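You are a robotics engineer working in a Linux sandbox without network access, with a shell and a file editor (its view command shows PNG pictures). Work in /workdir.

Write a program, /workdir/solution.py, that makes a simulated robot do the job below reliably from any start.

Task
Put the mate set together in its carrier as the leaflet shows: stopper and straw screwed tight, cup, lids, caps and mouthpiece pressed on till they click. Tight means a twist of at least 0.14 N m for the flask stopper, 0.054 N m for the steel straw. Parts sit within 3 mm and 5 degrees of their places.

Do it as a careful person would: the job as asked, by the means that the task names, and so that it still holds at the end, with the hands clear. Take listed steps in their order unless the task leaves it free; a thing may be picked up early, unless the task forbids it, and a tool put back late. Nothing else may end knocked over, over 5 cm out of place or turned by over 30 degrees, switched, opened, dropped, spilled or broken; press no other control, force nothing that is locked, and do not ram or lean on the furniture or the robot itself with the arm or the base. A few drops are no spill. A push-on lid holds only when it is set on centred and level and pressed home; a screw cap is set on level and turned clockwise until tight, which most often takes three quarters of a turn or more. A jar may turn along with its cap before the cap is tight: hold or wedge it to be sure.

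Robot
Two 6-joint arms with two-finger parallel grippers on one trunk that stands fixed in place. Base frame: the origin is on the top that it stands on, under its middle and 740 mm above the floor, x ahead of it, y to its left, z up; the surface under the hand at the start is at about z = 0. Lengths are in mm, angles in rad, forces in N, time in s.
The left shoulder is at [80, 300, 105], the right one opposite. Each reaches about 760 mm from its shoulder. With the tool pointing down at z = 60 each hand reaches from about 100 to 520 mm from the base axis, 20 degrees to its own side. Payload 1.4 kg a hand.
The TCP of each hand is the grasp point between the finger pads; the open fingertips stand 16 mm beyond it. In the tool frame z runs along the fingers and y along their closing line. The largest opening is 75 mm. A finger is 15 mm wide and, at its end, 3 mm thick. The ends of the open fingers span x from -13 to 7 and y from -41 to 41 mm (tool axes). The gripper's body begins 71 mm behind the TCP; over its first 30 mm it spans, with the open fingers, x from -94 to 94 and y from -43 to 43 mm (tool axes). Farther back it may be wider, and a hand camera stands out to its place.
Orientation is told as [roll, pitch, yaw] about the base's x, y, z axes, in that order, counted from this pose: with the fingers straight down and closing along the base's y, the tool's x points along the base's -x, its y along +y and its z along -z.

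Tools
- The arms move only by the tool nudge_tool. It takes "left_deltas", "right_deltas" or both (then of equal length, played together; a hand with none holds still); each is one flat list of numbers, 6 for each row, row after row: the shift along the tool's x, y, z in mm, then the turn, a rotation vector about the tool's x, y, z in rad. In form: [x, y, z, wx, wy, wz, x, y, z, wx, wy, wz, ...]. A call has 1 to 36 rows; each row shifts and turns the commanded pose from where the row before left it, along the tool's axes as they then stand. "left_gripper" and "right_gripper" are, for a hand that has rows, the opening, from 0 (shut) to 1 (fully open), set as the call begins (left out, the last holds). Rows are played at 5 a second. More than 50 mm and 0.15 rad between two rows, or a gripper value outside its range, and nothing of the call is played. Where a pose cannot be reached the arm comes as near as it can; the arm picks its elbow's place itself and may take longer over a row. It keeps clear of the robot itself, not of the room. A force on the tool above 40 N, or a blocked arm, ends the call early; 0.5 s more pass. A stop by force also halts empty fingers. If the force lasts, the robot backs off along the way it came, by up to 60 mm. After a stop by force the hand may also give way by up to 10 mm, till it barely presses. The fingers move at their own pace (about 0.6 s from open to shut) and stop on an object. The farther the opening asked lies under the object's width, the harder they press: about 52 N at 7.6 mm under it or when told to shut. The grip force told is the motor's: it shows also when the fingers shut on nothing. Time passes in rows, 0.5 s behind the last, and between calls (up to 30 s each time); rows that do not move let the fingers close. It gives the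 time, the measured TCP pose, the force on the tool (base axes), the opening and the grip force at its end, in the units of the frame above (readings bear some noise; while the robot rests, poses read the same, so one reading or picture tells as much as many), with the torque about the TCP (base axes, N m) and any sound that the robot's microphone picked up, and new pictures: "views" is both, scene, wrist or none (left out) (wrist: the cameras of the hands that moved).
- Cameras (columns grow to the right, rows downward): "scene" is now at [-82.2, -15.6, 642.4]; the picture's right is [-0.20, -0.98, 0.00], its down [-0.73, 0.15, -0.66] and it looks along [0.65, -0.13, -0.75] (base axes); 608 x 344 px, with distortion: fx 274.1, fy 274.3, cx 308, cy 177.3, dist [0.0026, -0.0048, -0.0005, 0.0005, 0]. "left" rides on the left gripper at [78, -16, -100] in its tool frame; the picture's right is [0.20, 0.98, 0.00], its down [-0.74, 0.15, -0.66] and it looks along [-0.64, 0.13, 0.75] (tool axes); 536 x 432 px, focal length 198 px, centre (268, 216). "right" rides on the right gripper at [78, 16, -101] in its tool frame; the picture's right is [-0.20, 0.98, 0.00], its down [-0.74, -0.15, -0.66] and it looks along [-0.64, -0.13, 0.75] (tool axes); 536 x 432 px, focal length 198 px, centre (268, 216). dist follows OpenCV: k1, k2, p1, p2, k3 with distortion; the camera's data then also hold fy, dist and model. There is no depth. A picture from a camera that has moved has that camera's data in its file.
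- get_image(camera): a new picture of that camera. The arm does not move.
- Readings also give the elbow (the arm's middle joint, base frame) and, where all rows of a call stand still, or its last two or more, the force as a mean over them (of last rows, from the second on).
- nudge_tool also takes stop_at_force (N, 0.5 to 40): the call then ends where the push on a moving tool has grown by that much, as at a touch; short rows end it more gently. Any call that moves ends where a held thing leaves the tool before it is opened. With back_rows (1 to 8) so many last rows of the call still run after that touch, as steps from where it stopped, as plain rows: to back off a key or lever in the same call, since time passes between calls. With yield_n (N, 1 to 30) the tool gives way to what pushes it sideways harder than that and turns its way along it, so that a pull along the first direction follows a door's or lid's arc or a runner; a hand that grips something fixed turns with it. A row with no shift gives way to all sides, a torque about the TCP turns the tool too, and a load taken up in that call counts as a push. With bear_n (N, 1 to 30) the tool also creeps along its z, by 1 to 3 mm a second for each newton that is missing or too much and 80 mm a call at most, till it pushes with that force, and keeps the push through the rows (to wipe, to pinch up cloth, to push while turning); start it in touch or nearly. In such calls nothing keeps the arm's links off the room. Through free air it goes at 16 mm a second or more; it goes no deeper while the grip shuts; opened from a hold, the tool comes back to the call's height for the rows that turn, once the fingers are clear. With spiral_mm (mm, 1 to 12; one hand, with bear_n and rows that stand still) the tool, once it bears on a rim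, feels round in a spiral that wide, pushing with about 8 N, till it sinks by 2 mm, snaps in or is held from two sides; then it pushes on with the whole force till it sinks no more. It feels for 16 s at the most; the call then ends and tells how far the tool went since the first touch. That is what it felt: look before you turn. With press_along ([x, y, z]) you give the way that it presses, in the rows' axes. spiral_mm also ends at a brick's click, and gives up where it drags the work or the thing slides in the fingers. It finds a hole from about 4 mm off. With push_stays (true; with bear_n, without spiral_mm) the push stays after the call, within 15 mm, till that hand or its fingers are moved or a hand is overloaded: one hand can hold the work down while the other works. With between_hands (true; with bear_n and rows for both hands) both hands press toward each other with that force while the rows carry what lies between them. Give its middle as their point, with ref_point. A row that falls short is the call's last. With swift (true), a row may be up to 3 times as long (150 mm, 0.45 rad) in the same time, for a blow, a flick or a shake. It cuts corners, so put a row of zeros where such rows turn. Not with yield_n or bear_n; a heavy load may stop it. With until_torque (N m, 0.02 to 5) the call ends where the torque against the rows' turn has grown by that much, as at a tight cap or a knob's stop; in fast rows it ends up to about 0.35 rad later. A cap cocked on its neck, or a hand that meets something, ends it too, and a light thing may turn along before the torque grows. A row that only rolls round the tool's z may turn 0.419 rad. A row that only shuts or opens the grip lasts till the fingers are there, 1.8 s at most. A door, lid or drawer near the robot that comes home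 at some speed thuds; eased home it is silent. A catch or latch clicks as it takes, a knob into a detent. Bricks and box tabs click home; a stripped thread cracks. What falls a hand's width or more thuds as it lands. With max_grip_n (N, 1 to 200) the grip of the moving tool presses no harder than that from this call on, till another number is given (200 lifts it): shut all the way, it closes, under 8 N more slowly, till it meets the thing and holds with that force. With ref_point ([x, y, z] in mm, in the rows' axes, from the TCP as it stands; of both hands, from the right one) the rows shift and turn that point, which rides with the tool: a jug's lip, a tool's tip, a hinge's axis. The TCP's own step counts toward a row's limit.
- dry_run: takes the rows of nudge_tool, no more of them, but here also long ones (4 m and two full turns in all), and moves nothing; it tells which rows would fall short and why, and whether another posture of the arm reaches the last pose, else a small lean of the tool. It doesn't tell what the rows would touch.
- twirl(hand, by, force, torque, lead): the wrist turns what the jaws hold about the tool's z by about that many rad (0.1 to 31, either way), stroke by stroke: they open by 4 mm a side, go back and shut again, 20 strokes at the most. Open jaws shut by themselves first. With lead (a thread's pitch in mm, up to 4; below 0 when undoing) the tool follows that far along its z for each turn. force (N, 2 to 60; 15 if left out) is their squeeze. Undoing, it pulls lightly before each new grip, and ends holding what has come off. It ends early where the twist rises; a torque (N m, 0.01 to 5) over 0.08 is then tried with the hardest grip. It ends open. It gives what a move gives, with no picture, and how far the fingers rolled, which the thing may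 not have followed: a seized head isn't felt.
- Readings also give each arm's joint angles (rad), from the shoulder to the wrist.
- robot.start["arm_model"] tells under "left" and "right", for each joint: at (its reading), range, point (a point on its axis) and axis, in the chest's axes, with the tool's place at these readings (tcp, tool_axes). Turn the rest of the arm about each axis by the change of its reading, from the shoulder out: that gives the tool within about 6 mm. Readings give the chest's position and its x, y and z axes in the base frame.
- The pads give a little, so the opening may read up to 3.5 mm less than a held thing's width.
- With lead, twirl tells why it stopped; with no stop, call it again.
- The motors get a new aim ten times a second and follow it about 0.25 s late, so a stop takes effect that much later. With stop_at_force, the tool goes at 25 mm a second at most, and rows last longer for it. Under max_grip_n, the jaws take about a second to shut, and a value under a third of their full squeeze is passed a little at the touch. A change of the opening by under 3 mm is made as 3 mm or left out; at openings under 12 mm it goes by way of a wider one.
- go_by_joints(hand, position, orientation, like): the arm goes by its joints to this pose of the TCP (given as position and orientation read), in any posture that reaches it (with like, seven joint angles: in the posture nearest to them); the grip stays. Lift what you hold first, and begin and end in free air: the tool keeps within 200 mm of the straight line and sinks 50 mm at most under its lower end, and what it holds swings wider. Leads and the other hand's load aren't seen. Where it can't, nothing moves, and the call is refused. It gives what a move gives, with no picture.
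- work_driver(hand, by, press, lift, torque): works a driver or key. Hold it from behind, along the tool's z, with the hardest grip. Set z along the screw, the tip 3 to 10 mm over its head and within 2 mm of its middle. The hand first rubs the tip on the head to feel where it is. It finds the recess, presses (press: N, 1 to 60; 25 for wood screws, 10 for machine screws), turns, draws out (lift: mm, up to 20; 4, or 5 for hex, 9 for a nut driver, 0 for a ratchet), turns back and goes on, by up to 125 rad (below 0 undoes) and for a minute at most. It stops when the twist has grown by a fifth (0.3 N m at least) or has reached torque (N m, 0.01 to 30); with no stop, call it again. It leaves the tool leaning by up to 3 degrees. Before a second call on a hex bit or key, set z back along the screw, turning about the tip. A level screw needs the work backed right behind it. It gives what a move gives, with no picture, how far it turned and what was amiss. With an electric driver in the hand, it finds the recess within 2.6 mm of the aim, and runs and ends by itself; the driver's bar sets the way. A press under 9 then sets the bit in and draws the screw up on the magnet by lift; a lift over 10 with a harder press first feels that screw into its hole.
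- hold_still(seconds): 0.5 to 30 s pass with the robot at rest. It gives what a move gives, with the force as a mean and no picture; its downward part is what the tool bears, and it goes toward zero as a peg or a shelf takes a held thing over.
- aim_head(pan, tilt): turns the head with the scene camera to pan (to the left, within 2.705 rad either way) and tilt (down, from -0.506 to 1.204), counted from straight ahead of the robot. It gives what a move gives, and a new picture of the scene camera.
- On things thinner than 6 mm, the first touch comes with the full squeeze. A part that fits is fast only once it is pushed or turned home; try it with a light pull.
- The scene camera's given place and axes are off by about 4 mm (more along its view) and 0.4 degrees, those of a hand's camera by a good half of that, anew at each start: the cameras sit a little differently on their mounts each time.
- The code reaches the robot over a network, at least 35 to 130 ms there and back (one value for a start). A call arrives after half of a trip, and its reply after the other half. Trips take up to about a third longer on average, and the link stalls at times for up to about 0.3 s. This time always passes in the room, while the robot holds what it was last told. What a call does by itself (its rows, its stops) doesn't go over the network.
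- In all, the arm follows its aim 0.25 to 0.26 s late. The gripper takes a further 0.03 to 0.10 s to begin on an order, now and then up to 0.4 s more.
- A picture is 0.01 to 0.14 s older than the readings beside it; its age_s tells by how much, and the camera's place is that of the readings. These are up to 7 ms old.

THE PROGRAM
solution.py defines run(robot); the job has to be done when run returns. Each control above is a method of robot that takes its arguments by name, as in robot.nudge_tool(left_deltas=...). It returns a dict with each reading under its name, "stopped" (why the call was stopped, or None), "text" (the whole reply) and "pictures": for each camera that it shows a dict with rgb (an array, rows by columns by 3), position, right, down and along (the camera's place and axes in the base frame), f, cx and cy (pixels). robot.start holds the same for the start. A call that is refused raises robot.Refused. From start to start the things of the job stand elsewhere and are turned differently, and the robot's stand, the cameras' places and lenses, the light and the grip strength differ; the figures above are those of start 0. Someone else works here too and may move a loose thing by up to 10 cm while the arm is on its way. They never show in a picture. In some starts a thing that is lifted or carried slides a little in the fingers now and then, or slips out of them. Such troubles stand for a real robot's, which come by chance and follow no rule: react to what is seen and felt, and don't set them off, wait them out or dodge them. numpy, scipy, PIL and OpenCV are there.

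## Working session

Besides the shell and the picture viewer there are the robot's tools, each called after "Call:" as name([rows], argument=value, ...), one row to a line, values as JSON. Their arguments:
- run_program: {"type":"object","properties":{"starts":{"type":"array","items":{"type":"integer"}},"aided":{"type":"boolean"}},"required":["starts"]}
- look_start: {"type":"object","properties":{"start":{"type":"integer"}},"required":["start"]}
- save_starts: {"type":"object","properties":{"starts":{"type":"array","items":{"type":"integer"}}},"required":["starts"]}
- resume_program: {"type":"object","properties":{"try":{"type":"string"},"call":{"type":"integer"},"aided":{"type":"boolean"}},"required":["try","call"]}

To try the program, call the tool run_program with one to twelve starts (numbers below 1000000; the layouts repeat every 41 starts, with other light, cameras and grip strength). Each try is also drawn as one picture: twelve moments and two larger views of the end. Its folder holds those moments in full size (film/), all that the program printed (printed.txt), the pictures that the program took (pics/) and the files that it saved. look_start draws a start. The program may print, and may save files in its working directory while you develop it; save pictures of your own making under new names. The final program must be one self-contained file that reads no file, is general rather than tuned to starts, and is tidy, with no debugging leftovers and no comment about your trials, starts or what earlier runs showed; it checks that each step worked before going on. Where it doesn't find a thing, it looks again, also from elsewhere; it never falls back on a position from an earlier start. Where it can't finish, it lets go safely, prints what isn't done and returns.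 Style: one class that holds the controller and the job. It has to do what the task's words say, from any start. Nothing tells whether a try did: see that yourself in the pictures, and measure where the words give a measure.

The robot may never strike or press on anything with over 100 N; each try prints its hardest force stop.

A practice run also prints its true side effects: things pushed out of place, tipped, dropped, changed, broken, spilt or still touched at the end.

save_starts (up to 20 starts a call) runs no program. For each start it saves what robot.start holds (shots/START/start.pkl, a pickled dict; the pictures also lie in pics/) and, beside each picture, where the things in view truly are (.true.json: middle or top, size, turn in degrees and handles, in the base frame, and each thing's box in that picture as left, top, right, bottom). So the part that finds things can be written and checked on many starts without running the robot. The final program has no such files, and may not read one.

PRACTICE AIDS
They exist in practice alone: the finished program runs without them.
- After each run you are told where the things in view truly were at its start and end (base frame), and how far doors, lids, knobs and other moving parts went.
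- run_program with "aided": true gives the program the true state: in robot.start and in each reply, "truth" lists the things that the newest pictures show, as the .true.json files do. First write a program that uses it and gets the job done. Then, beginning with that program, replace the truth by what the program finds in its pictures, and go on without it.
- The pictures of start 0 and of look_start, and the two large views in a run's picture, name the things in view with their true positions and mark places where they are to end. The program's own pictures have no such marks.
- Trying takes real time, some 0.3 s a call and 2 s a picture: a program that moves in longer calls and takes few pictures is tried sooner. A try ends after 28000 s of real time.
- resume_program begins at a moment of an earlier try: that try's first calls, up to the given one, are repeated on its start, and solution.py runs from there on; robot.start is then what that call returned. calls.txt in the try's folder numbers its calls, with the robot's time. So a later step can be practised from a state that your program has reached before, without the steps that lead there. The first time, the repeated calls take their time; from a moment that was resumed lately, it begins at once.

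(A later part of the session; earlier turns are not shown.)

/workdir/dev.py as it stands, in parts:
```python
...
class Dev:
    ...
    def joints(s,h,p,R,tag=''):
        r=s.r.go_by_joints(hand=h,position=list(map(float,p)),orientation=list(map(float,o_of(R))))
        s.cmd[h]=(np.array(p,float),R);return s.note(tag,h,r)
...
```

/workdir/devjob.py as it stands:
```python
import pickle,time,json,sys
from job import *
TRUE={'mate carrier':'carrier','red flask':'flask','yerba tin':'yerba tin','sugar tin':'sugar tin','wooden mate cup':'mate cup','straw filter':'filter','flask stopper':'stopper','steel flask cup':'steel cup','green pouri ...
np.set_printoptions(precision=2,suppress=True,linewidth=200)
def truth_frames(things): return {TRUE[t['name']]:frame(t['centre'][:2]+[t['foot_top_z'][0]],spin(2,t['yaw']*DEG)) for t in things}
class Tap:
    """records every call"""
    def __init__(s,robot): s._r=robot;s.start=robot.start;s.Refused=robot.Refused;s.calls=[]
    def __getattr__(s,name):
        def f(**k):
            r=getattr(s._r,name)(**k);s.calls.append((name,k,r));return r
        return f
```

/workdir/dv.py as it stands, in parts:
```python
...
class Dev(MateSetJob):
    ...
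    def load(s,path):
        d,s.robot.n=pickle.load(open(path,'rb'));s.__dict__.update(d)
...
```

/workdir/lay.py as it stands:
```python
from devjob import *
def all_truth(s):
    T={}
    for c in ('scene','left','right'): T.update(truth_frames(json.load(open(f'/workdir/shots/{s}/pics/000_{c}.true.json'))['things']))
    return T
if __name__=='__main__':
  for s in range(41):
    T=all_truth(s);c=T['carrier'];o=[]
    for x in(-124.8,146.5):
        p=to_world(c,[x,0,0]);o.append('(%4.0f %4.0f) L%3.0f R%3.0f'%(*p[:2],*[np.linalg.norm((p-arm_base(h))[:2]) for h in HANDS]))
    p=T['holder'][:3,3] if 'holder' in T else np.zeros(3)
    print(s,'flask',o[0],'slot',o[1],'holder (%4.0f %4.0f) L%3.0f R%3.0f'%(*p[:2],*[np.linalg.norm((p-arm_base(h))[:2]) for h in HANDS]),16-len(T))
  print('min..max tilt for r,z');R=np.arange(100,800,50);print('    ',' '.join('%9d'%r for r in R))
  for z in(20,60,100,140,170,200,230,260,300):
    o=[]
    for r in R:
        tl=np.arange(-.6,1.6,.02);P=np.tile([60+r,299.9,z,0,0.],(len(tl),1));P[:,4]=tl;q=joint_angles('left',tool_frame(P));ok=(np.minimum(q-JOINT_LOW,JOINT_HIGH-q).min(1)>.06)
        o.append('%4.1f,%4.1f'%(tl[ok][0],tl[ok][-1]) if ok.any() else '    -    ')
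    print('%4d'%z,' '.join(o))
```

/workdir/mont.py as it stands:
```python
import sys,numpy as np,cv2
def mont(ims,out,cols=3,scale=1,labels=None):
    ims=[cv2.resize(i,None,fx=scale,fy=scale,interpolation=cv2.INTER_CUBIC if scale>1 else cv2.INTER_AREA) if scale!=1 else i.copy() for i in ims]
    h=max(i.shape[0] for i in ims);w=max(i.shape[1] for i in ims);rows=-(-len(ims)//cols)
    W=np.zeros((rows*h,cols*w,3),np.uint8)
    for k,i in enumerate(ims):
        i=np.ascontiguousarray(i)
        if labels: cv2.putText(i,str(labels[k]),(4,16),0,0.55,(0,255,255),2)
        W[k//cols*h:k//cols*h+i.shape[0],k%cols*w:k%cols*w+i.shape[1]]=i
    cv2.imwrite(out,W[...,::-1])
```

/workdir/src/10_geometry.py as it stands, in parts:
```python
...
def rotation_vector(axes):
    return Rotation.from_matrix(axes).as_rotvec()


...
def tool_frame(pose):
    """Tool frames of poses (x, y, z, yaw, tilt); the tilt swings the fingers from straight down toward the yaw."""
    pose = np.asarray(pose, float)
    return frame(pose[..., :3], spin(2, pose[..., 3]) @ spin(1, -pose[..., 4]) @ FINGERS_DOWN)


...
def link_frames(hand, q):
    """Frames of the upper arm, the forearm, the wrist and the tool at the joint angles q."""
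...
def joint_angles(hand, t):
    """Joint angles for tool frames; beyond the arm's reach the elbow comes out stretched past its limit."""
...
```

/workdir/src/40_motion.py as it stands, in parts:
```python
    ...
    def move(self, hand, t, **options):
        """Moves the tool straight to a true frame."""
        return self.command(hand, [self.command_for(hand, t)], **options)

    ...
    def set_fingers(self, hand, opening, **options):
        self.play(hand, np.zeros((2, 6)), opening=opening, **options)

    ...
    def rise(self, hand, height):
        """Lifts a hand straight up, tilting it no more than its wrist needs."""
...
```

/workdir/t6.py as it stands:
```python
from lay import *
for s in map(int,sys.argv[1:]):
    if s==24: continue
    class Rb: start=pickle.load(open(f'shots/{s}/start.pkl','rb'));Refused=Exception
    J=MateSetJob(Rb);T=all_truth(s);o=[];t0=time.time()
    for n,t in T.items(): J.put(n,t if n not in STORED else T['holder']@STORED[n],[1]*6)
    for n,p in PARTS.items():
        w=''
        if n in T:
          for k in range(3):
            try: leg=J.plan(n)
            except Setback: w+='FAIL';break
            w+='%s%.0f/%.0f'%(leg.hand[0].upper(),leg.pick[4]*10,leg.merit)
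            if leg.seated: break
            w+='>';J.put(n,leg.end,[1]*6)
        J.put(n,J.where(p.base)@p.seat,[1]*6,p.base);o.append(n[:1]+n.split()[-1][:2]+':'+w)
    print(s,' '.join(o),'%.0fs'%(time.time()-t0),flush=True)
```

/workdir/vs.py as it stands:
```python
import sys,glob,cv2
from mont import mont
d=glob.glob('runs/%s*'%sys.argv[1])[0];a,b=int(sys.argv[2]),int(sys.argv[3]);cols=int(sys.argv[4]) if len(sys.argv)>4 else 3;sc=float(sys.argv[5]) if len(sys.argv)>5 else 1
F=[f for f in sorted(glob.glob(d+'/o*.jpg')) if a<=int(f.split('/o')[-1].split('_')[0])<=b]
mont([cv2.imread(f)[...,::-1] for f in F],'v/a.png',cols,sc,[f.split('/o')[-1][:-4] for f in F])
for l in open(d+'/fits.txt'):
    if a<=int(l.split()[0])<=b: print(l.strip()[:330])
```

Call:
resume_program(try="011_start0", call=25, aided=true)

```text
start 0: the program ran to its end; ended at 516 s after 282 calls; force stops 0; side effects: ms straw is still touched; picture: runs/013_start0/film.png
truly, at the start (base frame, mm): mate carrier middle [239.0, -145.0, 37.0], turned -82.0 degrees; red flask middle [608.0, 150.0, 93.0], turned -174.0 degrees; yerba tin middle [319.0, 141.0, 50.0], turned -108.0 degrees; sugar tin middle [524.0, -549.0, 39.0], turned 8.0 degrees; wooden mate cup middle [383.0, -258.0, 44.0], turned -99.0 degrees; straw filter middle [364.0, -11.0, 26.0], turned 33.0 degrees; flask stopper middle [505.0, 247.0, 16.0], turned -27.0 degrees; steel flask cup middle [377.0, 55.0, 27.0], turned 104.0 degrees; green pouring lid middle [543.0, 339.0, 21.0], turned -67.0 degrees; green spout cap middle [451.0, 42.0, 9.0], turned -159.0 degrees; yellow pouring lid middle [421.0, -75.0, 21.0], turned 120.0 degrees; yellow spout cap middle [463.0, -324.0, 9.0], turned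 -69.0 degrees; steel straw middle [353.0, -457.0, 72.0], turned -112.0 degrees; blue mouthpiece middle [334.0, -503.0, 42.0], turned -112.0 degrees; straw holder middle [353.0, -457.0, 20.0], turned -22.0 degrees; leaflet middle [652.0, -155.0, 133.0], turned -92.0 degrees
truly, at the end (base frame, mm): mate carrier middle [239.0, -145.0, 37.0], turned -82.0 degrees; red flask middle [231.0, -41.0, 117.0], turned 141.0 degrees; yerba tin middle [233.0, -98.0, 64.0], turned -143.0 degrees; sugar tin middle [242.0, -169.0, 53.0], turned 72.0 degrees; wooden mate cup middle [251.0, -236.0, 58.0], turned -42.0 degrees; straw filter middle [259.0, -289.0, 40.0], turned -82.0 degrees; steel flask cup middle [377.0, 55.0, 27.0], turned 104.0 degrees; green pouring lid middle [543.0, 339.0, 21.0], turned -67.0 degrees; green spout cap middle [451.0, 42.0, 9.0], turned -159.0 degrees; yellow pouring lid middle [421.0, -75.0, 21.0], turned 120.0 degrees; yellow spout cap middle [463.0, -324.0, 9.0], turned -69.0 degrees; steel straw middle [259.0, -288.0, 132.0], turned -81.0 degrees; blue mouthpiece middle [334.0, -503.0, 42.0], turned -112.0 degrees; straw holder middle [352.0, -457.0, 20.0], turned -22.0 degrees; leaflet middle [652.0, -155.0, 133.0], turned -92.0 degrees
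sugar tin right [ 525.8 -544.2   68.    -0.5    0.4] [ 243.9 -165.9   82.     0.6    0.4] F[-3.  1. -2.] T[-0.03 -0.01 -0.03] op 43.5 g 26  
75 sugar tin ['right', 'left'] off [ 0.2  0.4 25.5] lean 0.3 true [1. 1.] z40 tilt 0
76 sugar tin F[-0.  0.  4.] T[-0.13  0.09  0.02] op 43.5 g 26   off [ 0.4 -1.9 -1. ] lean 0.1 true [-0. -0.] z14 tilt 0
80 sugar tin end off [ 0.4 -1.5 -0.7] lean 0.1 true [-0. -0.] z14 tilt 0
CK sugar_tin call 80 79s
yerba tin left [318.8 144.4  85.   -0.5   0.3] [233.9 -96.2  99.1  -1.2   0.3] F[-1. -1. -3.] T[-0.02 -0.01  0.01] op 53.1 g 26  
129 yerba tin ['left', 'right'] off [-0.1  0.1 24.1] lean 0.2 true [1. 0.] z38 tilt 0
130 yerba tin F[ 2. -3.  5.] T[ 0.09  0.01 -0.02] op 53.1 g 25   off [-0.4 -1.4 -0.1] lean 0.1 true [0. 1.] z14 tilt 0
134 yerba tin end off [-1.  -0.7 -0.7] lean 0.2 true [0. 1.] z14 tilt 0
CK yerba_tin call 134 167s
flask left [607.8 155.1 135.   -0.3   0.8] [222.8 -18.5 149.1  -1.1   0.8] F[-4.  1. -6.] T[-0.04 -0.08 -0.01] op 57.3 g 52  
185 flask ['left', 'right'] off [-2.  -0.3 23.2] lean 0.4 true [-1.  2.] z36 tilt 2
186 flask F[-0.  0.  6.] T[ 0.24  0.05 -0.04] op 57.3 g 52   off [23.3  6.3 20.1] lean 5.1 true [ 4. -7.] z31 tilt 7
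190 flask end off [23.8  8.  21.4] lean 5.4 true [  9. -20.] z18 tilt 15
CK flask call 190 259s
filter right [364.7  -7.1  53.9   1.6   0.3] [ 261.3 -287.1   68.2   -0.5    0.3] F[-0.  0. -1.] T[ 0.02 -0.04 -0.02] op 13.1 g 23  
227 filter ['right', 'left'] off [ 0.2  0.  24.4] lean 0.1 true [1. 1.] z39 tilt 1
228 filter F[ 1. -1.  5.] T[-0.06  0.03  0.02] op 13.1 g 23   off [-0.2 -0.9 -0.3] lean 0.2 true [-0.  1.] z14 tilt 1
232 filter end off [ 0.2 -0.6 -1.2] lean 0.5 true [-0.  1.] z14 tilt 0
CK filter call 232 329s
mate cup right [ 385.4 -255.3   66.     0.1    0.3] [ 253.5 -233.7   80.2    1.1    0.3] F[-0. -0. -3.] T[-0.02 -0.03  0.  ] op 55.0 g 24  
268 mate cup ['right', 'left'] off [-0.  -0.4 24.2] lean 0.1 true [-1.  1.] z38 tilt 0
269 mate cup F[-0.  1.  7.] T[-0.05 -0.03  0.  ] op 55.0 g 24   off [ 0.6 -0.4 -0.5] lean 0.2 true [-1.  1.] z14 tilt 0
273 mate cup end off [-0.6 -0.3 -0.2] lean 0.7 true [-1.  1.] z14 tilt 0
CK mate_cup call 273 393s
straw right [ 355.4 -454.    90.    -0.5    0.3] [ 260.  -285.7  137.6    0.1    0.3] F[-1.  1. -1.] T[-0.01 -0.02  0.  ] op 14.1 g 26  
307 straw ['right', 'left'] off [ 0.4  0.2 12.3] lean 0.2 true [0. 1.] z68 tilt 1
CK strawup call 307 453s
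```

```bash
cd /workdir; grep -E '^(17[0-9]|18[0-7]) ' runs/013_start0/replies.txt | sed -E 's/; right_.*stopped/; stopped/; s/left_//g; s/; elbow[^;]*//' | cut -c1-330; python vs.py 013 165 190 4 .8 | cut -c1-200
```

```text
170 nudge_tool {'deltas': 2} | stopped None ; t 291.9 ; position [209.4, -34.3, 191.0] ; orientation [-0.063, -0.873, -1.037] ; ft_force [0.8, -0.9, -1.4] ; wrist_torque [-0.04, -0.04, 0.01] ; opening 57.3 ; gripper_force 52.0 ; joint angles [1.154, -0.236, 0.0, 1.979, 0.525, 1.599, 0.075] ; right_position [358.3, -14.5, 103.2] 
171 nudge_tool {'deltas': 2} | stopped None ; t 292.9 ; position [209.4, -34.0, 191.0] ; orientation [-0.061, -0.871, -1.033] ; ft_force [1.0, 0.2, -2.5] ; wrist_torque [-0.11, -0.03, -0.04] ; opening 57.3 ; gripper_force 51.3 ; joint angles [1.155, -0.236, 0.0, 1.977, 0.527, 1.604, 0.079] ; right_position [358.3, -14.5, 103.2] 
172 nudge_tool {'deltas': 2} | stopped None ; t 294.1 ; position [209.8, -33.8, 191.4] ; orientation [-0.063, -0.871, -1.032] ; ft_force [-0.2, -0.1, -3.5] ; wrist_torque [-0.11, -0.02, 0.03] ; opening 57.3 ; gripper_force 52.1 ; joint angles [1.154, -0.236, 0.0, 1.977, 0.527, 1.602, 0.079] ; right_position [358.3, -14.5, 103.1]
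173 nudge_tool {'deltas': 2} | stopped None ; t 295.1 ; position [209.8, -32.9, 191.3] ; orientation [-0.063, -0.869, -1.031] ; ft_force [0.7, -1.1, -2.2] ; wrist_torque [-0.09, -0.04, 0.01] ; opening 57.3 ; gripper_force 51.9 ; joint angles [1.154, -0.237, 0.0, 1.976, 0.532, 1.602, 0.079] ; right_position [358.2, -14.5, 103.1] 
174 nudge_tool {'views': 'wrist', 'deltas': 1, 'right_deltas': 1} | stopped None ; t 295.9 ; position [209.8, -32.9, 191.3] ; orientation [-0.063, -0.869, -1.031] ; ft_force [0.8, -1.4, -2.7] ; mean force [0.48, -1.05, -2.51] ; wrist_torque [-0.09, -0.03, 0.0] ; opening 57.3 ; gripper_force 51.8 ; joint angles [1.154, -0.237, 0.
175 nudge_tool {'deltas': 2} | stopped None ; t 297.5 ; position [208.4, -33.3, 191.0] ; orientation [-0.064, -0.867, -1.031] ; ft_force [0.0, -0.1, 0.1] ; wrist_torque [-0.02, 0.0, 0.01] ; opening 57.3 ; gripper_force 51.9 ; joint angles [1.155, -0.237, 0.0, 1.977, 0.532, 1.602, 0.08] ; right_position [358.2, -14.5, 103.0] ; ri
176 nudge_tool {'deltas': 2} | stopped None ; t 298.5 ; position [208.7, -33.1, 191.1] ; orientation [-0.063, -0.869, -1.032] ; ft_force [0.3, 0.0, 0.2] ; wrist_torque [0.0, 0.02, 0.01] ; opening 57.3 ; gripper_force 51.2 ; joint angles [1.155, -0.237, 0.0, 1.977, 0.532, 1.602, 0.079] ; right_position [358.2, -14.5, 103.0] ; rig
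177 nudge_tool {'deltas': 2} | stopped None ; t 299.6 ; position [209.3, -33.0, 191.1] ; orientation [-0.063, -0.869, -1.036] ; ft_force [-0.3, 0.4, -0.9] ; wrist_torque [0.01, -0.01, 0.03] ; opening 57.3 ; gripper_force 51.5 ; joint angles [1.152, -0.237, 0.0, 1.977, 0.531, 1.595, 0.073] ; right_position [358.2, -14.5, 103.0] ;
178 nudge_tool {'deltas': 2} | stopped None ; t 300.6 ; position [208.7, -33.1, 191.2] ; orientation [-0.061, -0.869, -1.04] ; ft_force [0.3, 0.2, -0.4] ; wrist_torque [0.05, 0.04, -0.02] ; opening 57.3 ; gripper_force 51.6 ; joint angles [1.154, -0.237, 0.0, 1.977, 0.531, 1.599, 0.073] ; right_position [358.2, -14.5, 103.0] ; r
179 nudge_tool {'deltas': 2} | stopped None ; t 301.6 ; position [209.4, -33.1, 191.2] ; orientation [-0.061, -0.871, -1.035] ; ft_force [0.1, -1.0, -0.1] ; wrist_torque [0.09, 0.03, -0.01] ; opening 57.3 ; gripper_force 51.9 ; joint angles [1.152, -0.239, 0.0, 1.979, 0.529, 1.6, 0.077] ; right_position [358.0, -14.5, 103.0] ; r
180 nudge_tool {'views': 'wrist', 'deltas': 1, 'right_deltas': 1} | stopped None ; t 302.4 ; position [209.4, -33.1, 191.2] ; orientation [-0.061, -0.871, -1.035] ; ft_force [0.5, -0.3, -0.6] ; mean force [0.2, -0.48, -0.29] ; wrist_torque [0.09, 0.1, -0.02] ; opening 57.3 ; gripper_force 51.6 ; joint angles [1.152, -0.239, 0.0,
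181 nudge_tool {'deltas': 2} | stopped None ; t 304.1 ; position [208.1, -33.2, 191.2] ; orientation [-0.063, -0.873, -1.035] ; ft_force [0.6, -1.4, 1.7] ; wrist_torque [0.05, 0.1, -0.04] ; opening 57.3 ; gripper_force 51.7 ; joint angles [1.157, -0.241, 0.0, 1.983, 0.527, 1.602, 0.079] ; right_position [358.0, -14.5, 103.0] ; r
182 nudge_tool {'deltas': 2} | stopped None ; t 305.1 ; position [208.6, -33.1, 191.0] ; orientation [-0.063, -0.871, -1.035] ; ft_force [0.0, 1.7, -2.3] ; wrist_torque [-0.07, 0.01, -0.03] ; opening 57.3 ; gripper_force 51.7 ; joint angles [1.155, -0.241, 0.0, 1.983, 0.527, 1.6, 0.079] ; right_position [358.0, -14.5, 103.0] ; r
183 nudge_tool {'deltas': 2} | stopped None ; t 306.1 ; position [208.9, -32.9, 191.0] ; orientation [-0.063, -0.873, -1.033] ; ft_force [-0.1, 0.4, -2.5] ; wrist_torque [-0.02, 0.03, -0.03] ; opening 57.3 ; gripper_force 51.6 ; joint angles [1.155, -0.241, 0.0, 1.983, 0.527, 1.6, 0.079] ; right_position [358.0, -14.5, 102.9] ; 
184 nudge_tool {'deltas': 2} | stopped None ; t 307.1 ; position [209.8, -32.8, 191.0] ; orientation [-0.063, -0.871, -1.031] ; ft_force [-1.5, 1.2, -1.6] ; wrist_torque [-0.01, -0.03, 0.01] ; opening 57.3 ; gripper_force 51.6 ; joint angles [1.152, -0.239, 0.0, 1.981, 0.527, 1.599, 0.077] ; right_position [358.0, -14.5, 102.9] 
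185 nudge_tool {'deltas': 2} | stopped None ; t 308.1 ; position [209.1, -33.1, 191.2] ; orientation [-0.061, -0.873, -1.033] ; ft_force [0.0, -0.7, -0.6] ; wrist_torque [0.03, 0.04, -0.04] ; opening 57.3 ; gripper_force 51.4 ; joint angles [1.154, -0.239, 0.0, 1.979, 0.527, 1.6, 0.077] ; right_position [358.0, -14.5, 102.9] ; r
186 nudge_tool {'deltas': 9} | stopped None ; t 310.5 ; position [213.1, -44.2, 188.3] ; orientation [-0.077, -0.965, -1.023] ; ft_force [-0.1, 0.4, 5.8] ; wrist_torque [0.24, 0.05, -0.04] ; opening 57.3 ; gripper_force 51.7 ; joint angles [1.159, -0.262, 0.0, 2.07, 0.368, 1.607, 0.077] ; right_position [357.9, -14.5, 102.8] ; r
187 nudge_tool {'deltas': 2} | stopped None ; t 311.5 ; position [213.1, -44.8, 189.5] ; orientation [-0.06, -0.969, -1.031] ; ft_force [1.4, -0.9, 0.3] ; wrist_torque [-0.01, -0.01, -0.07] ; opening 57.3 ; gripper_force 51.4 ; joint angles [1.166, -0.262, 0.0, 2.066, 0.368, 1.621, 0.077] ; right_position [357.9, -14.5, 102.8] ;
168 left leaflet:50/0.67/1.7 carrier:103/0.55/1.2 flask:94/0.69/2.6 yerba tin:55/0.67/1.0 steel cup:65/0.72/1.8 sugar tin:47/0.72/1.2 filter:77/0.74/1.0 yellow lid:96/0.79/1.7 holder:14/0.58/0.8! mout
168 right carrier:72/0.73/1.3 flask:66/0.63/1.9 yerba tin:45/0.72/0.3 steel cup:88/0.86/0.8 filter:73/0.65/0.8 green cap:39/0.97/0.2 green lid:84/0.49/1.6! stopper:93/0.72/1.4
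174 left leaflet:49/0.69/1.2 carrier:106/0.52/1.0 flask:92/0.74/2.3 yerba tin:55/0.75/0.9 steel cup:71/0.71/2.2 sugar tin:47/0.67/0.8 filter:77/0.75/1.2 yellow lid:96/0.78/1.4 holder:14/0.60/0.6! mout
174 right carrier:74/0.75/1.1 flask:67/0.56/1.5 yerba tin:45/0.79/0.3 steel cup:89/0.86/0.9 filter:73/0.66/0.5 green cap:39/0.95/0.4 green lid:84/0.52/1.2! stopper:93/0.71/1.2
180 left leaflet:50/0.68/1.3 carrier:113/0.54/1.5 flask:91/0.76/2.2 yerba tin:55/0.70/1.2 steel cup:68/0.69/1.2 sugar tin:47/0.66/1.1 filter:77/0.78/1.1 yellow lid:96/0.75/1.4 holder:14/0.61/0.7! mout
180 right carrier:72/0.74/1.5 flask:66/0.59/1.2 yerba tin:45/0.80/0.2 steel cup:89/0.85/0.5 filter:73/0.64/0.6 green cap:39/0.99/0.2 green lid:84/0.50/1.0! stopper:93/0.70/1.3
190 left leaflet:29/0.92/0.8 carrier:71/0.71/1.6 flask:136/0.29/1.7! yerba tin:38/0.52/0.6! sugar tin:54/0.70/0.6 holder:44/0.50/0.4! yellow lid:80/0.67/0.4 filter:38/0.74/0.7 straw:102/0.52/0.5! mout
190 right carrier:66/0.69/1.1 flask:59/0.30/2.8! yerba tin:45/0.49/0.4! steel cup:89/0.85/0.9 filter:73/0.65/0.8 green cap:39/0.97/0.6 green lid:83/0.52/1.2! stopper:93/0.72/1.3
```

View /workdir/v/a.png

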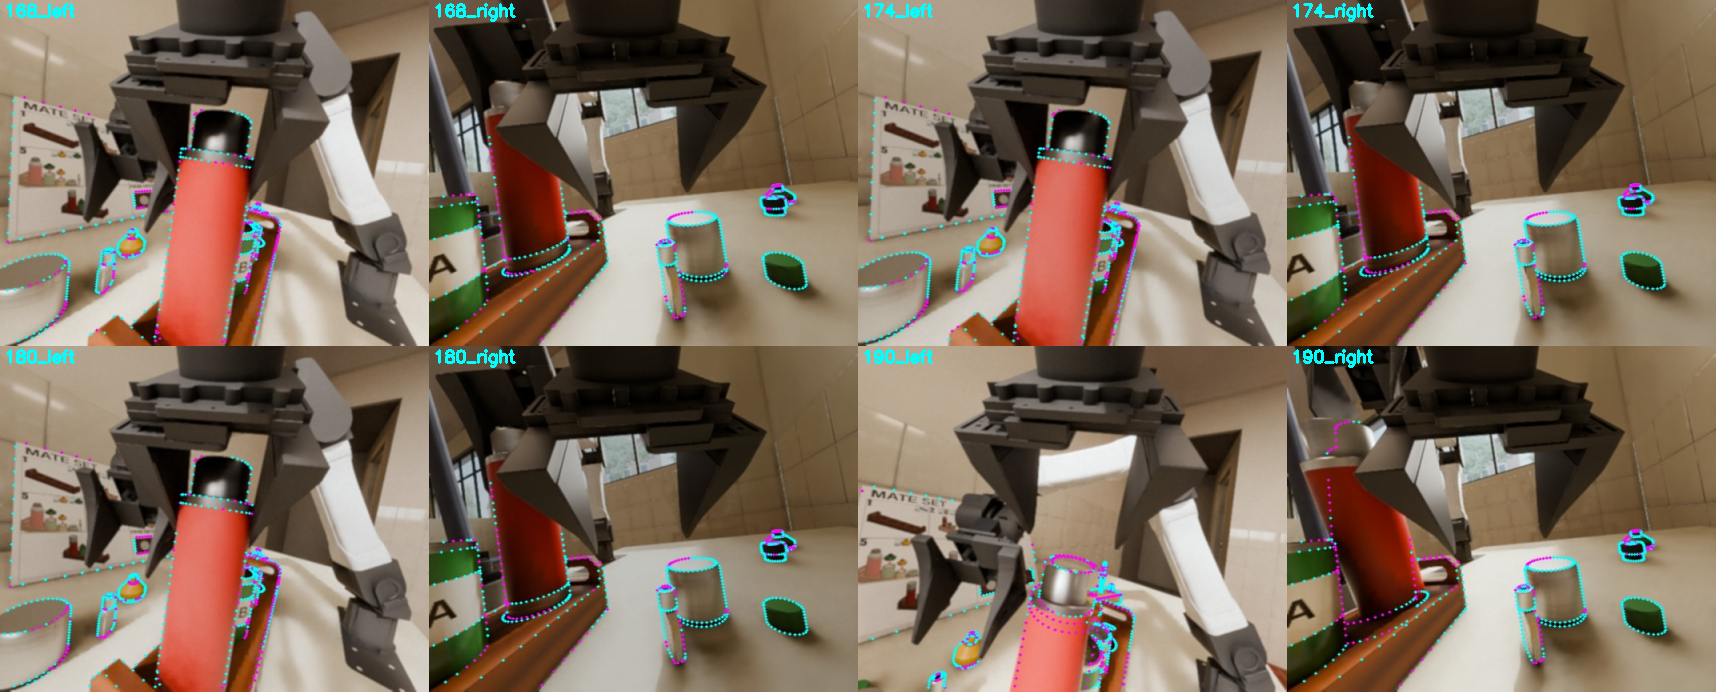

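```bash
cd /workdir; df -h . | tail -1
cat > solution.py <<'E'
import sys
sys.path.insert(0,'/workdir')
from dv import *
def run(robot):
    J=Dev(robot);h='left';log=[]
    def note(tag): log.append((tag,joint_angles(h,J.aim[h]),J.joints[h].copy(),np.r_[J.reading[h+'_ft_force'],J.reading[h+'_wrist_torque']]))
    J.rise(h,150);J.set_fingers(h,0)
    for x,y,yaw,tilt in [(330,400,.35,0),(330,400,.35,.5),(330,400,1.1,.5),(330,400,-.4,.4),(480,450,.35,.5)]:
        J.move(h,tool_frame([x,y,90,yaw,tilt]));note('free')
        for z in (50,40,35,38,45): J.move(h,tool_frame([x,y,z,yaw,tilt]));note('free')
        for d in (1,-1,-1,1): 
            x+=d;y+=d;J.move(h,tool_frame([x,y,45,yaw,tilt]));note('free')
        for z in (15,5,-5,-15,-25,-15,0): J.move(h,tool_frame([x,y,z,yaw,tilt]),stride=5);note('press')
        J.move(h,tool_frame([x,y,90,yaw,tilt]))
    pickle.dump(log,open('log.pkl','wb'))
E
```

```text
/dev/vda        252G  2.1G   80G   3% /
```

Call:
run_program(starts=[0,41], aided=true)

```text
start 0: the program ran to its end; ended at 122 s after 92 calls; force stops 7, the hardest at 45 N; side effects: none; picture: runs/014_start0/film.png
truly, at the start (base frame, mm): mate carrier middle [239.0, -145.0, 37.0], turned -82.0 degrees; red flask middle [608.0, 150.0, 93.0], turned -174.0 degrees; yerba tin middle [319.0, 141.0, 50.0], turned -108.0 degrees; sugar tin middle [524.0, -549.0, 39.0], turned 8.0 degrees; wooden mate cup middle [383.0, -258.0, 44.0], turned -99.0 degrees; straw filter middle [364.0, -11.0, 26.0], turned 33.0 degrees; flask stopper middle [505.0, 247.0, 16.0], turned -27.0 degrees; steel flask cup middle [377.0, 55.0, 27.0], turned 104.0 degrees; green pouring lid middle [543.0, 339.0, 21.0], turned -67.0 degrees; green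 spout cap middle [451.0, 42.0, 9.0], turned -159.0 degrees; yellow pouring lid middle [421.0, -75.0, 21.0], turned 120.0 degrees; yellow spout cap middle [463.0, -324.0, 9.0], turned -69.0 degrees; steel straw middle [353.0, -457.0, 72.0], turned -112.0 degrees; blue mouthpiece middle [334.0, -503.0, 42.0], turned -112.0 degrees; straw holder middle [353.0, -457.0, 20.0], turned -22.0 degrees; leaflet middle [652.0, -155.0, 133.0], turned -92.0 degrees
truly, at the end (base frame, mm): mate carrier middle [239.0, -145.0, 37.0], turned -82.0 degrees; red flask middle [608.0, 150.0, 93.0], turned -174.0 degrees; yerba tin middle [319.0, 141.0, 50.0], turned -108.0 degrees; sugar tin middle [524.0, -549.0, 39.0], turned 8.0 degrees; wooden mate cup middle [383.0, -258.0, 44.0], turned -99.0 degrees; straw filter middle [364.0, -11.0, 26.0], turned 33.0 degrees; flask stopper middle [505.0, 247.0, 16.0], turned -27.0 degrees; steel flask cup middle [377.0, 55.0, 27.0], turned 104.0 degrees; green pouring lid middle [543.0, 339.0, 21.0], turned -67.0 degrees; green spout cap middle [451.0, 42.0, 9.0], turned -159.0 degrees; yellow pouring lid middle [421.0, -75.0, 21.0], turned 120.0 degrees; yellow spout cap middle [463.0, -324.0, 9.0], turned -69.0 degrees; steel straw middle [353.0, -457.0, 72.0], turned -112.0 degrees; blue mouthpiece middle [334.0, -503.0, 42.0], turned -112.0 degrees; straw holder middle [353.0, -457.0, 20.0], turned -22.0 degrees; leaflet middle [652.0, -155.0, 133.0], turned -92.0 degrees

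start 41: the program ran to its end; ended at 122 s after 92 calls; force stops 6, the hardest at 45 N; side effects: none; picture: runs/014_start41/film.png
truly, at the start (base frame, mm): mate carrier middle [239.0, -145.0, 37.0], turned -82.0 degrees; red flask middle [608.0, 150.0, 93.0], turned -174.0 degrees; yerba tin middle [319.0, 141.0, 50.0], turned -108.0 degrees; sugar tin middle [524.0, -549.0, 39.0], turned 8.0 degrees; wooden mate cup middle [383.0, -258.0, 44.0], turned -99.0 degrees; straw filter middle [364.0, -11.0, 26.0], turned 33.0 degrees; flask stopper middle [505.0, 247.0, 16.0], turned -27.0 degrees; steel flask cup middle [377.0, 55.0, 27.0], turned 104.0 degrees; green pouring lid middle [543.0, 339.0, 21.0], turned -67.0 degrees; green spout cap middle [451.0, 42.0, 9.0], turned -159.0 degrees; yellow pouring lid middle [421.0, -75.0, 21.0], turned 120.0 degrees; yellow spout cap middle [463.0, -324.0, 9.0], turned -69.0 degrees; steel straw middle [353.0, -457.0, 72.0], turned -112.0 degrees; blue mouthpiece middle [334.0, -503.0, 42.0], turned -112.0 degrees; straw holder middle [353.0, -457.0, 20.0], turned -22.0 degrees; leaflet middle [652.0, -155.0, 133.0], turned -92.0 degrees
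truly, at the end (base frame, mm): mate carrier middle [239.0, -145.0, 37.0], turned -82.0 degrees; red flask middle [608.0, 150.0, 93.0], turned -174.0 degrees; yerba tin middle [319.0, 141.0, 50.0], turned -108.0 degrees; sugar tin middle [524.0, -549.0, 39.0], turned 8.0 degrees; wooden mate cup middle [383.0, -258.0, 44.0], turned -99.0 degrees; straw filter middle [364.0, -11.0, 26.0], turned 33.0 degrees; flask stopper middle [505.0, 247.0, 16.0], turned -27.0 degrees; steel flask cup middle [377.0, 55.0, 27.0], turned 104.0 degrees; green pouring lid middle [543.0, 339.0, 21.0], turned -67.0 degrees; green spout cap middle [451.0, 42.0, 9.0], turned -159.0 degrees; yellow pouring lid middle [421.0, -75.0, 21.0], turned 120.0 degrees; yellow spout cap middle [463.0, -324.0, 9.0], turned -69.0 degrees; steel straw middle [353.0, -457.0, 72.0], turned -112.0 degrees; blue mouthpiece middle [334.0, -503.0, 42.0], turned -112.0 degrees; straw holder middle [353.0, -457.0, 20.0], turned -22.0 degrees; leaflet middle [652.0, -155.0, 133.0], turned -92.0 degrees
```

```bash
cd /workdir; cat > t7.py <<'E'
from devjob import *
def jac(h,q):
    t=link_frames(h,q+np.r_[np.zeros((1,6)),1e-6*np.eye(6)])[3]
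    return np.c_[(t[1:,:3,3]-t[0,:3,3])/1000,rotation_vector(t[1:,:3,:3]@t[0,:3,:3].T)].T/1e-6
for s in (0,41):
    L=pickle.load(open(f'runs/014_start{s}/log.pkl','rb'));D=[];Tq=[];free=[]
    for k,(tag,qc,q,w) in enumerate(L):
        tau=-jac('left',q).T@w;D.append(qc-q);Tq.append(tau);free.append(tag=='free')
        if s==0 and (17<=k<51): print(tag,((qc-q)*1000).round(0),tau.round(2),w[:3].round(0),link_frames('left',q)[3][:3,3].round(1))
    D,Tq,free=map(np.array,(D,Tq,free))
    print(s,'free mean',D[free].mean(0)*1000,'sd',D[free].std(0)*1000,'tau sd',Tq[free].std(0))
    print('K',[(np.linalg.lstsq(np.c_[D[:,j],np.ones(len(D))],Tq[:,j],rcond=None)[0][0]).round(1) for j in range(6)],[np.corrcoef(D[:,j],Tq[:,j])[0,1].round(2) for j in range(6)])
E
python t7.py; grep -v "stopped None" runs/014_start0/replies.txt | cut -c1-260 | head -3
```

```text
free [-1. -3.  2. -3. -2. -4.] [-0.13 -0.01  0.32  0.27  0.09 -0.07] [1. 1. 0.] [329.8 400.1  89.6]
free [-4.  8.  4. -6. -3. -6.] [-0.17  0.38  0.45  0.09  0.09 -0.07] [-0.  1.  2.] [330.  400.8  53. ]
free [-1.  5.  2. -4. -4. -4.] [ 0.23  0.37  0.45  0.09 -0.13 -0.01] [ 0. -1.  2.] [330.3 399.9  41.9]
free [-3.  6.  2. -4. -4. -4.] [ 0.15  0.04  0.11  0.04 -0.08  0.02] [ 0. -0.  0.] [330.  400.4  37. ]
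free [-1.  2. -7.  6. -2. -1.] [ 0.08 -0.21 -0.28 -0.08 -0.05 -0.03] [-0. -0. -1.] [329.4 399.6  36.9]
free [-2. -4. -8.  8. -4. -3.] [ 0.01 -0.12 -0.16 -0.01 -0.01  0.02] [ 0. -0. -1.] [329.2 399.9  42.3]
free [ 1.  3. -6.  9. -1.  0.] [ 0.08 -0.23 -0.01  0.16 -0.04 -0.02] [ 1.  0. -1.] [331.3 400.6  44.4]
free [ 1. -2. -2.  7. -0. -0.] [-0.15  0.03  0.35  0.31  0.1  -0.05] [ 1.  1. -0.] [331.  400.1  44.4]
free [-2. -6.  2.  7. -1. -3.] [-0.21  0.21  0.59  0.37  0.11 -0.07] [1. 1. 0.] [330.7 400.1  44.5]
free [ 1. -2. -2.  7. -0. -0.] [-0.14  0.15  0.42  0.24  0.09 -0.06] [1. 1. 0.] [330.8 400.   44.4]
press [  0.  27.  21. -42.  -0.  -1.] [-0.08  2.31  1.76 -0.21  0.03 -0.03] [-4. -1. 10.] [329.9 399.9  25.4]
press [  2.  53.  38. -80.   2.  -1.] [-0.16  4.49  3.45 -0.38  0.03  0.01] [-7. -2. 20.] [329.6 399.8  24.3]
press [   2.   75.   50. -116.    4.   -0.] [-0.28  6.5   4.78 -0.64  0.15 -0.07] [-10.  -3.  30.] [328.6 399.4  20.8]
press [0. 0. 0. 0. 0. 0.] [ 0.27  0.6   0.36 -0.15 -0.16  0.02] [-1. -1.  3.] [329.1 399.2  25.6]
press [0. 0. 0. 0. 0. 0.] [ 0.06  0.66  0.47 -0.14 -0.01  0.01] [-1. -1.  3.] [329.1 399.2  25.6]
press [0. 0. 0. 0. 0. 0.] [ 0.2   0.87  0.83  0.01 -0.07 -0.  ] [-0. -1.  4.] [329.  399.7  25.6]
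press [  2.  63.  38. -91.   2.   1.] [-0.15  6.16  4.27 -0.78  0.07 -0.05] [-11.  -3.  28.] [328.4 399.2  20.8]
free [ -4.  -4. -16.  20.  -6.  -4.] [-0.35 -0.27 -0.97 -0.61  0.18 -0.1 ] [-3.  0. -1.] [329.8 400.3  85. ]
free [ -3. -10.   2.   8.  -5.  -3.] [-0.11  0.41  0.5   0.1   0.06 -0.02] [0. 0. 2.] [331.6 400.6  48.2]
free [-0. -7. -1.  4. -4.  1.] [-0.17  0.12  0.26  0.1   0.12 -0.04] [0. 1. 0.] [330.2 399.4  37.9]
free [ -1. -10.  -3.   9.  -5.   0.] [-0.11  0.01  0.02 -0.03  0.04 -0.02] [-0.  0.  0.] [330.5 399.7  31.9]
free [ -2. -14. -11.  19.  -6.  -1.] [-0.11  0.11  0.62  0.52  0.04  0.02] [ 2.  1. -0.] [330.1 399.5  32. ]
free [ -0. -18. -17.  21.  -6.   1.] [-0.03 -0.52 -0.71 -0.19 -0.05 -0.03] [-1.  0. -2.] [328.7 398.8  36.4]
free [ -0. -13. -17.  21.  -5.   1.] [-0.02 -0.07 -0.24 -0.11 -0.08  0.03] [-1. -0. -0.] [330.  399.9  37.7]
free [ -2. -16. -12.  21.  -6.  -1.] [-0.23  0.06  0.14  0.09  0.13 -0.01] [0. 1. 0.] [330.  399.6  38. ]
free [ -5. -17. -10.  23.  -7.  -3.] [-0.18  0.08  0.43  0.33  0.07  0.03] [ 1.  1. -0.] [329.8 399.4  38.6]
free [ -3. -14. -13.  20.  -5.  -0.] [-0.2  -0.13 -0.2  -0.06  0.1  -0.02] [-0.  1. -0.] [329.7 399.9  38.6]
press [ -0.  21.  15. -33.   1.  -3.] [ 0.1   3.15  3.02  0.18  0.22 -0.12] [-1. -1. 13.] [329.  400.1  23.1]
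press [  3.  42.  34. -70.   8.  -9.] [ 0.34  5.13  4.31 -0.14  0.27 -0.14] [-4. -3. 22.] [329.  400.6  22.2]
press [   5.   61.   46. -102.   10.  -13.] [ 0.38  6.37  4.73 -0.7   0.46 -0.29] [-7. -4. 28.] [328.2 400.2  18.7]
press [0. 0. 0. 0. 0. 0.] [ 0.22  1.64  1.38 -0.1   0.12 -0.08] [-1. -1.  7.] [328.9 400.   23.7]
press [0. 0. 0. 0. 0. 0.] [ 0.34  1.52  1.29 -0.09  0.05 -0.09] [-1. -2.  7.] [328.8 399.8  23.7]
press [0. 0. 0. 0. 0. 0.] [ 0.15  1.05  0.52 -0.33  0.05 -0.06] [-2. -1.  5.] [328.8 399.7  23.7]
press [  7.  52.  32. -73.  11. -28.] [ 0.66  5.09  2.77 -1.35  0.27 -0.38] [-9. -6. 23.] [328.4 400.2  19. ]
0 free mean [ 0.16 -8.68 -7.37 10.7  -0.68 -0.86] sd [2.27 8.88 7.21 8.99 3.04 3.76] tau sd [0.17 0.27 0.48 0.28 0.1  0.04]
K [np.float64(29.3), np.float64(83.6), np.float64(76.3), np.float64(6.4), np.float64(12.1), np.float64(9.4)] [np.float64(0.3), np.float64(0.95), np.float64(0.95), np.float64(0.64), np.float64(0.34), np.float64(0.76)]
41 free mean [-0.61 -8.13 -9.69 11.66 -2.31 -1.23] sd [2.63 8.86 9.21 9.33 3.15 3.99] tau sd [0.16 0.27 0.57 0.36 0.08 0.05]
K [np.float64(53.4), np.float64(84.6), np.float64(74.6), np.float64(6.2), np.float64(6.4), np.float64(9.8)] [np.float64(0.63), np.float64(0.96), np.float64(0.93), np.float64(0.6), np.float64(0.31), np.float64(0.71)]
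34 nudge_tool {'left_deltas': 4} | stopped stopped in row 4 (left hand): the force on the tool passed its limit at 44 N (the readings are from after the stop); the commanded pose is now the measured one ; t 41.9 ; left_position [329.1, 399.2, 25.6] ; left_orie
35 nudge_tool {'left_deltas': 12} | stopped stopped in row 9 (left hand): the force on the tool passed its limit at 45 N (the readings are from after the stop); the commanded pose is now the measured one ; t 44.1 ; left_position [329.1, 399.2, 25.6] ; left_ori
36 nudge_tool {'left_deltas': 10} | stopped stopped in row 9 (left hand): the force on the tool passed its limit at 43 N (the readings are from after the stop); the commanded pose is now the measured one ; t 46.4 ; left_position [329.0, 399.7, 25.6] ; left_ori
```

```bash
cd /workdir; ls; wc -l src/*.py
```

```text
__pycache__
ba.py
ba2.py
ba_out.pkl
ba_prep.py
ba_views.pkl
build.py
carfit.pkl
carfit.py
closeup.py
dev.py
devjob.py
dv.py
errfit.py
errfit2.py
fingerfit.py
hues.py
job.py
kin.py
lay.py
mont.py
o1.txt
o2.txt
ov.py
pics
r2.sh
replay.py
runs
shapefit.py
shapes.txt
shapes_fit.txt
shots
solution.py
src
start0
t1.py
t2.py
t3.py
t4.py
t4h.py
t5.py
t6.py
t7.py
tab.py
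tab2.py
v
vis.py
vs.py
  222 src/10_geometry.py
  222 src/20_shapes.py
   27 src/22_parts.py
  173 src/25_pictures.py
   97 src/30_state.py
  206 src/40_motion.py
  272 src/50_seeing.py
  191 src/60_handling.py
 1410 total
```

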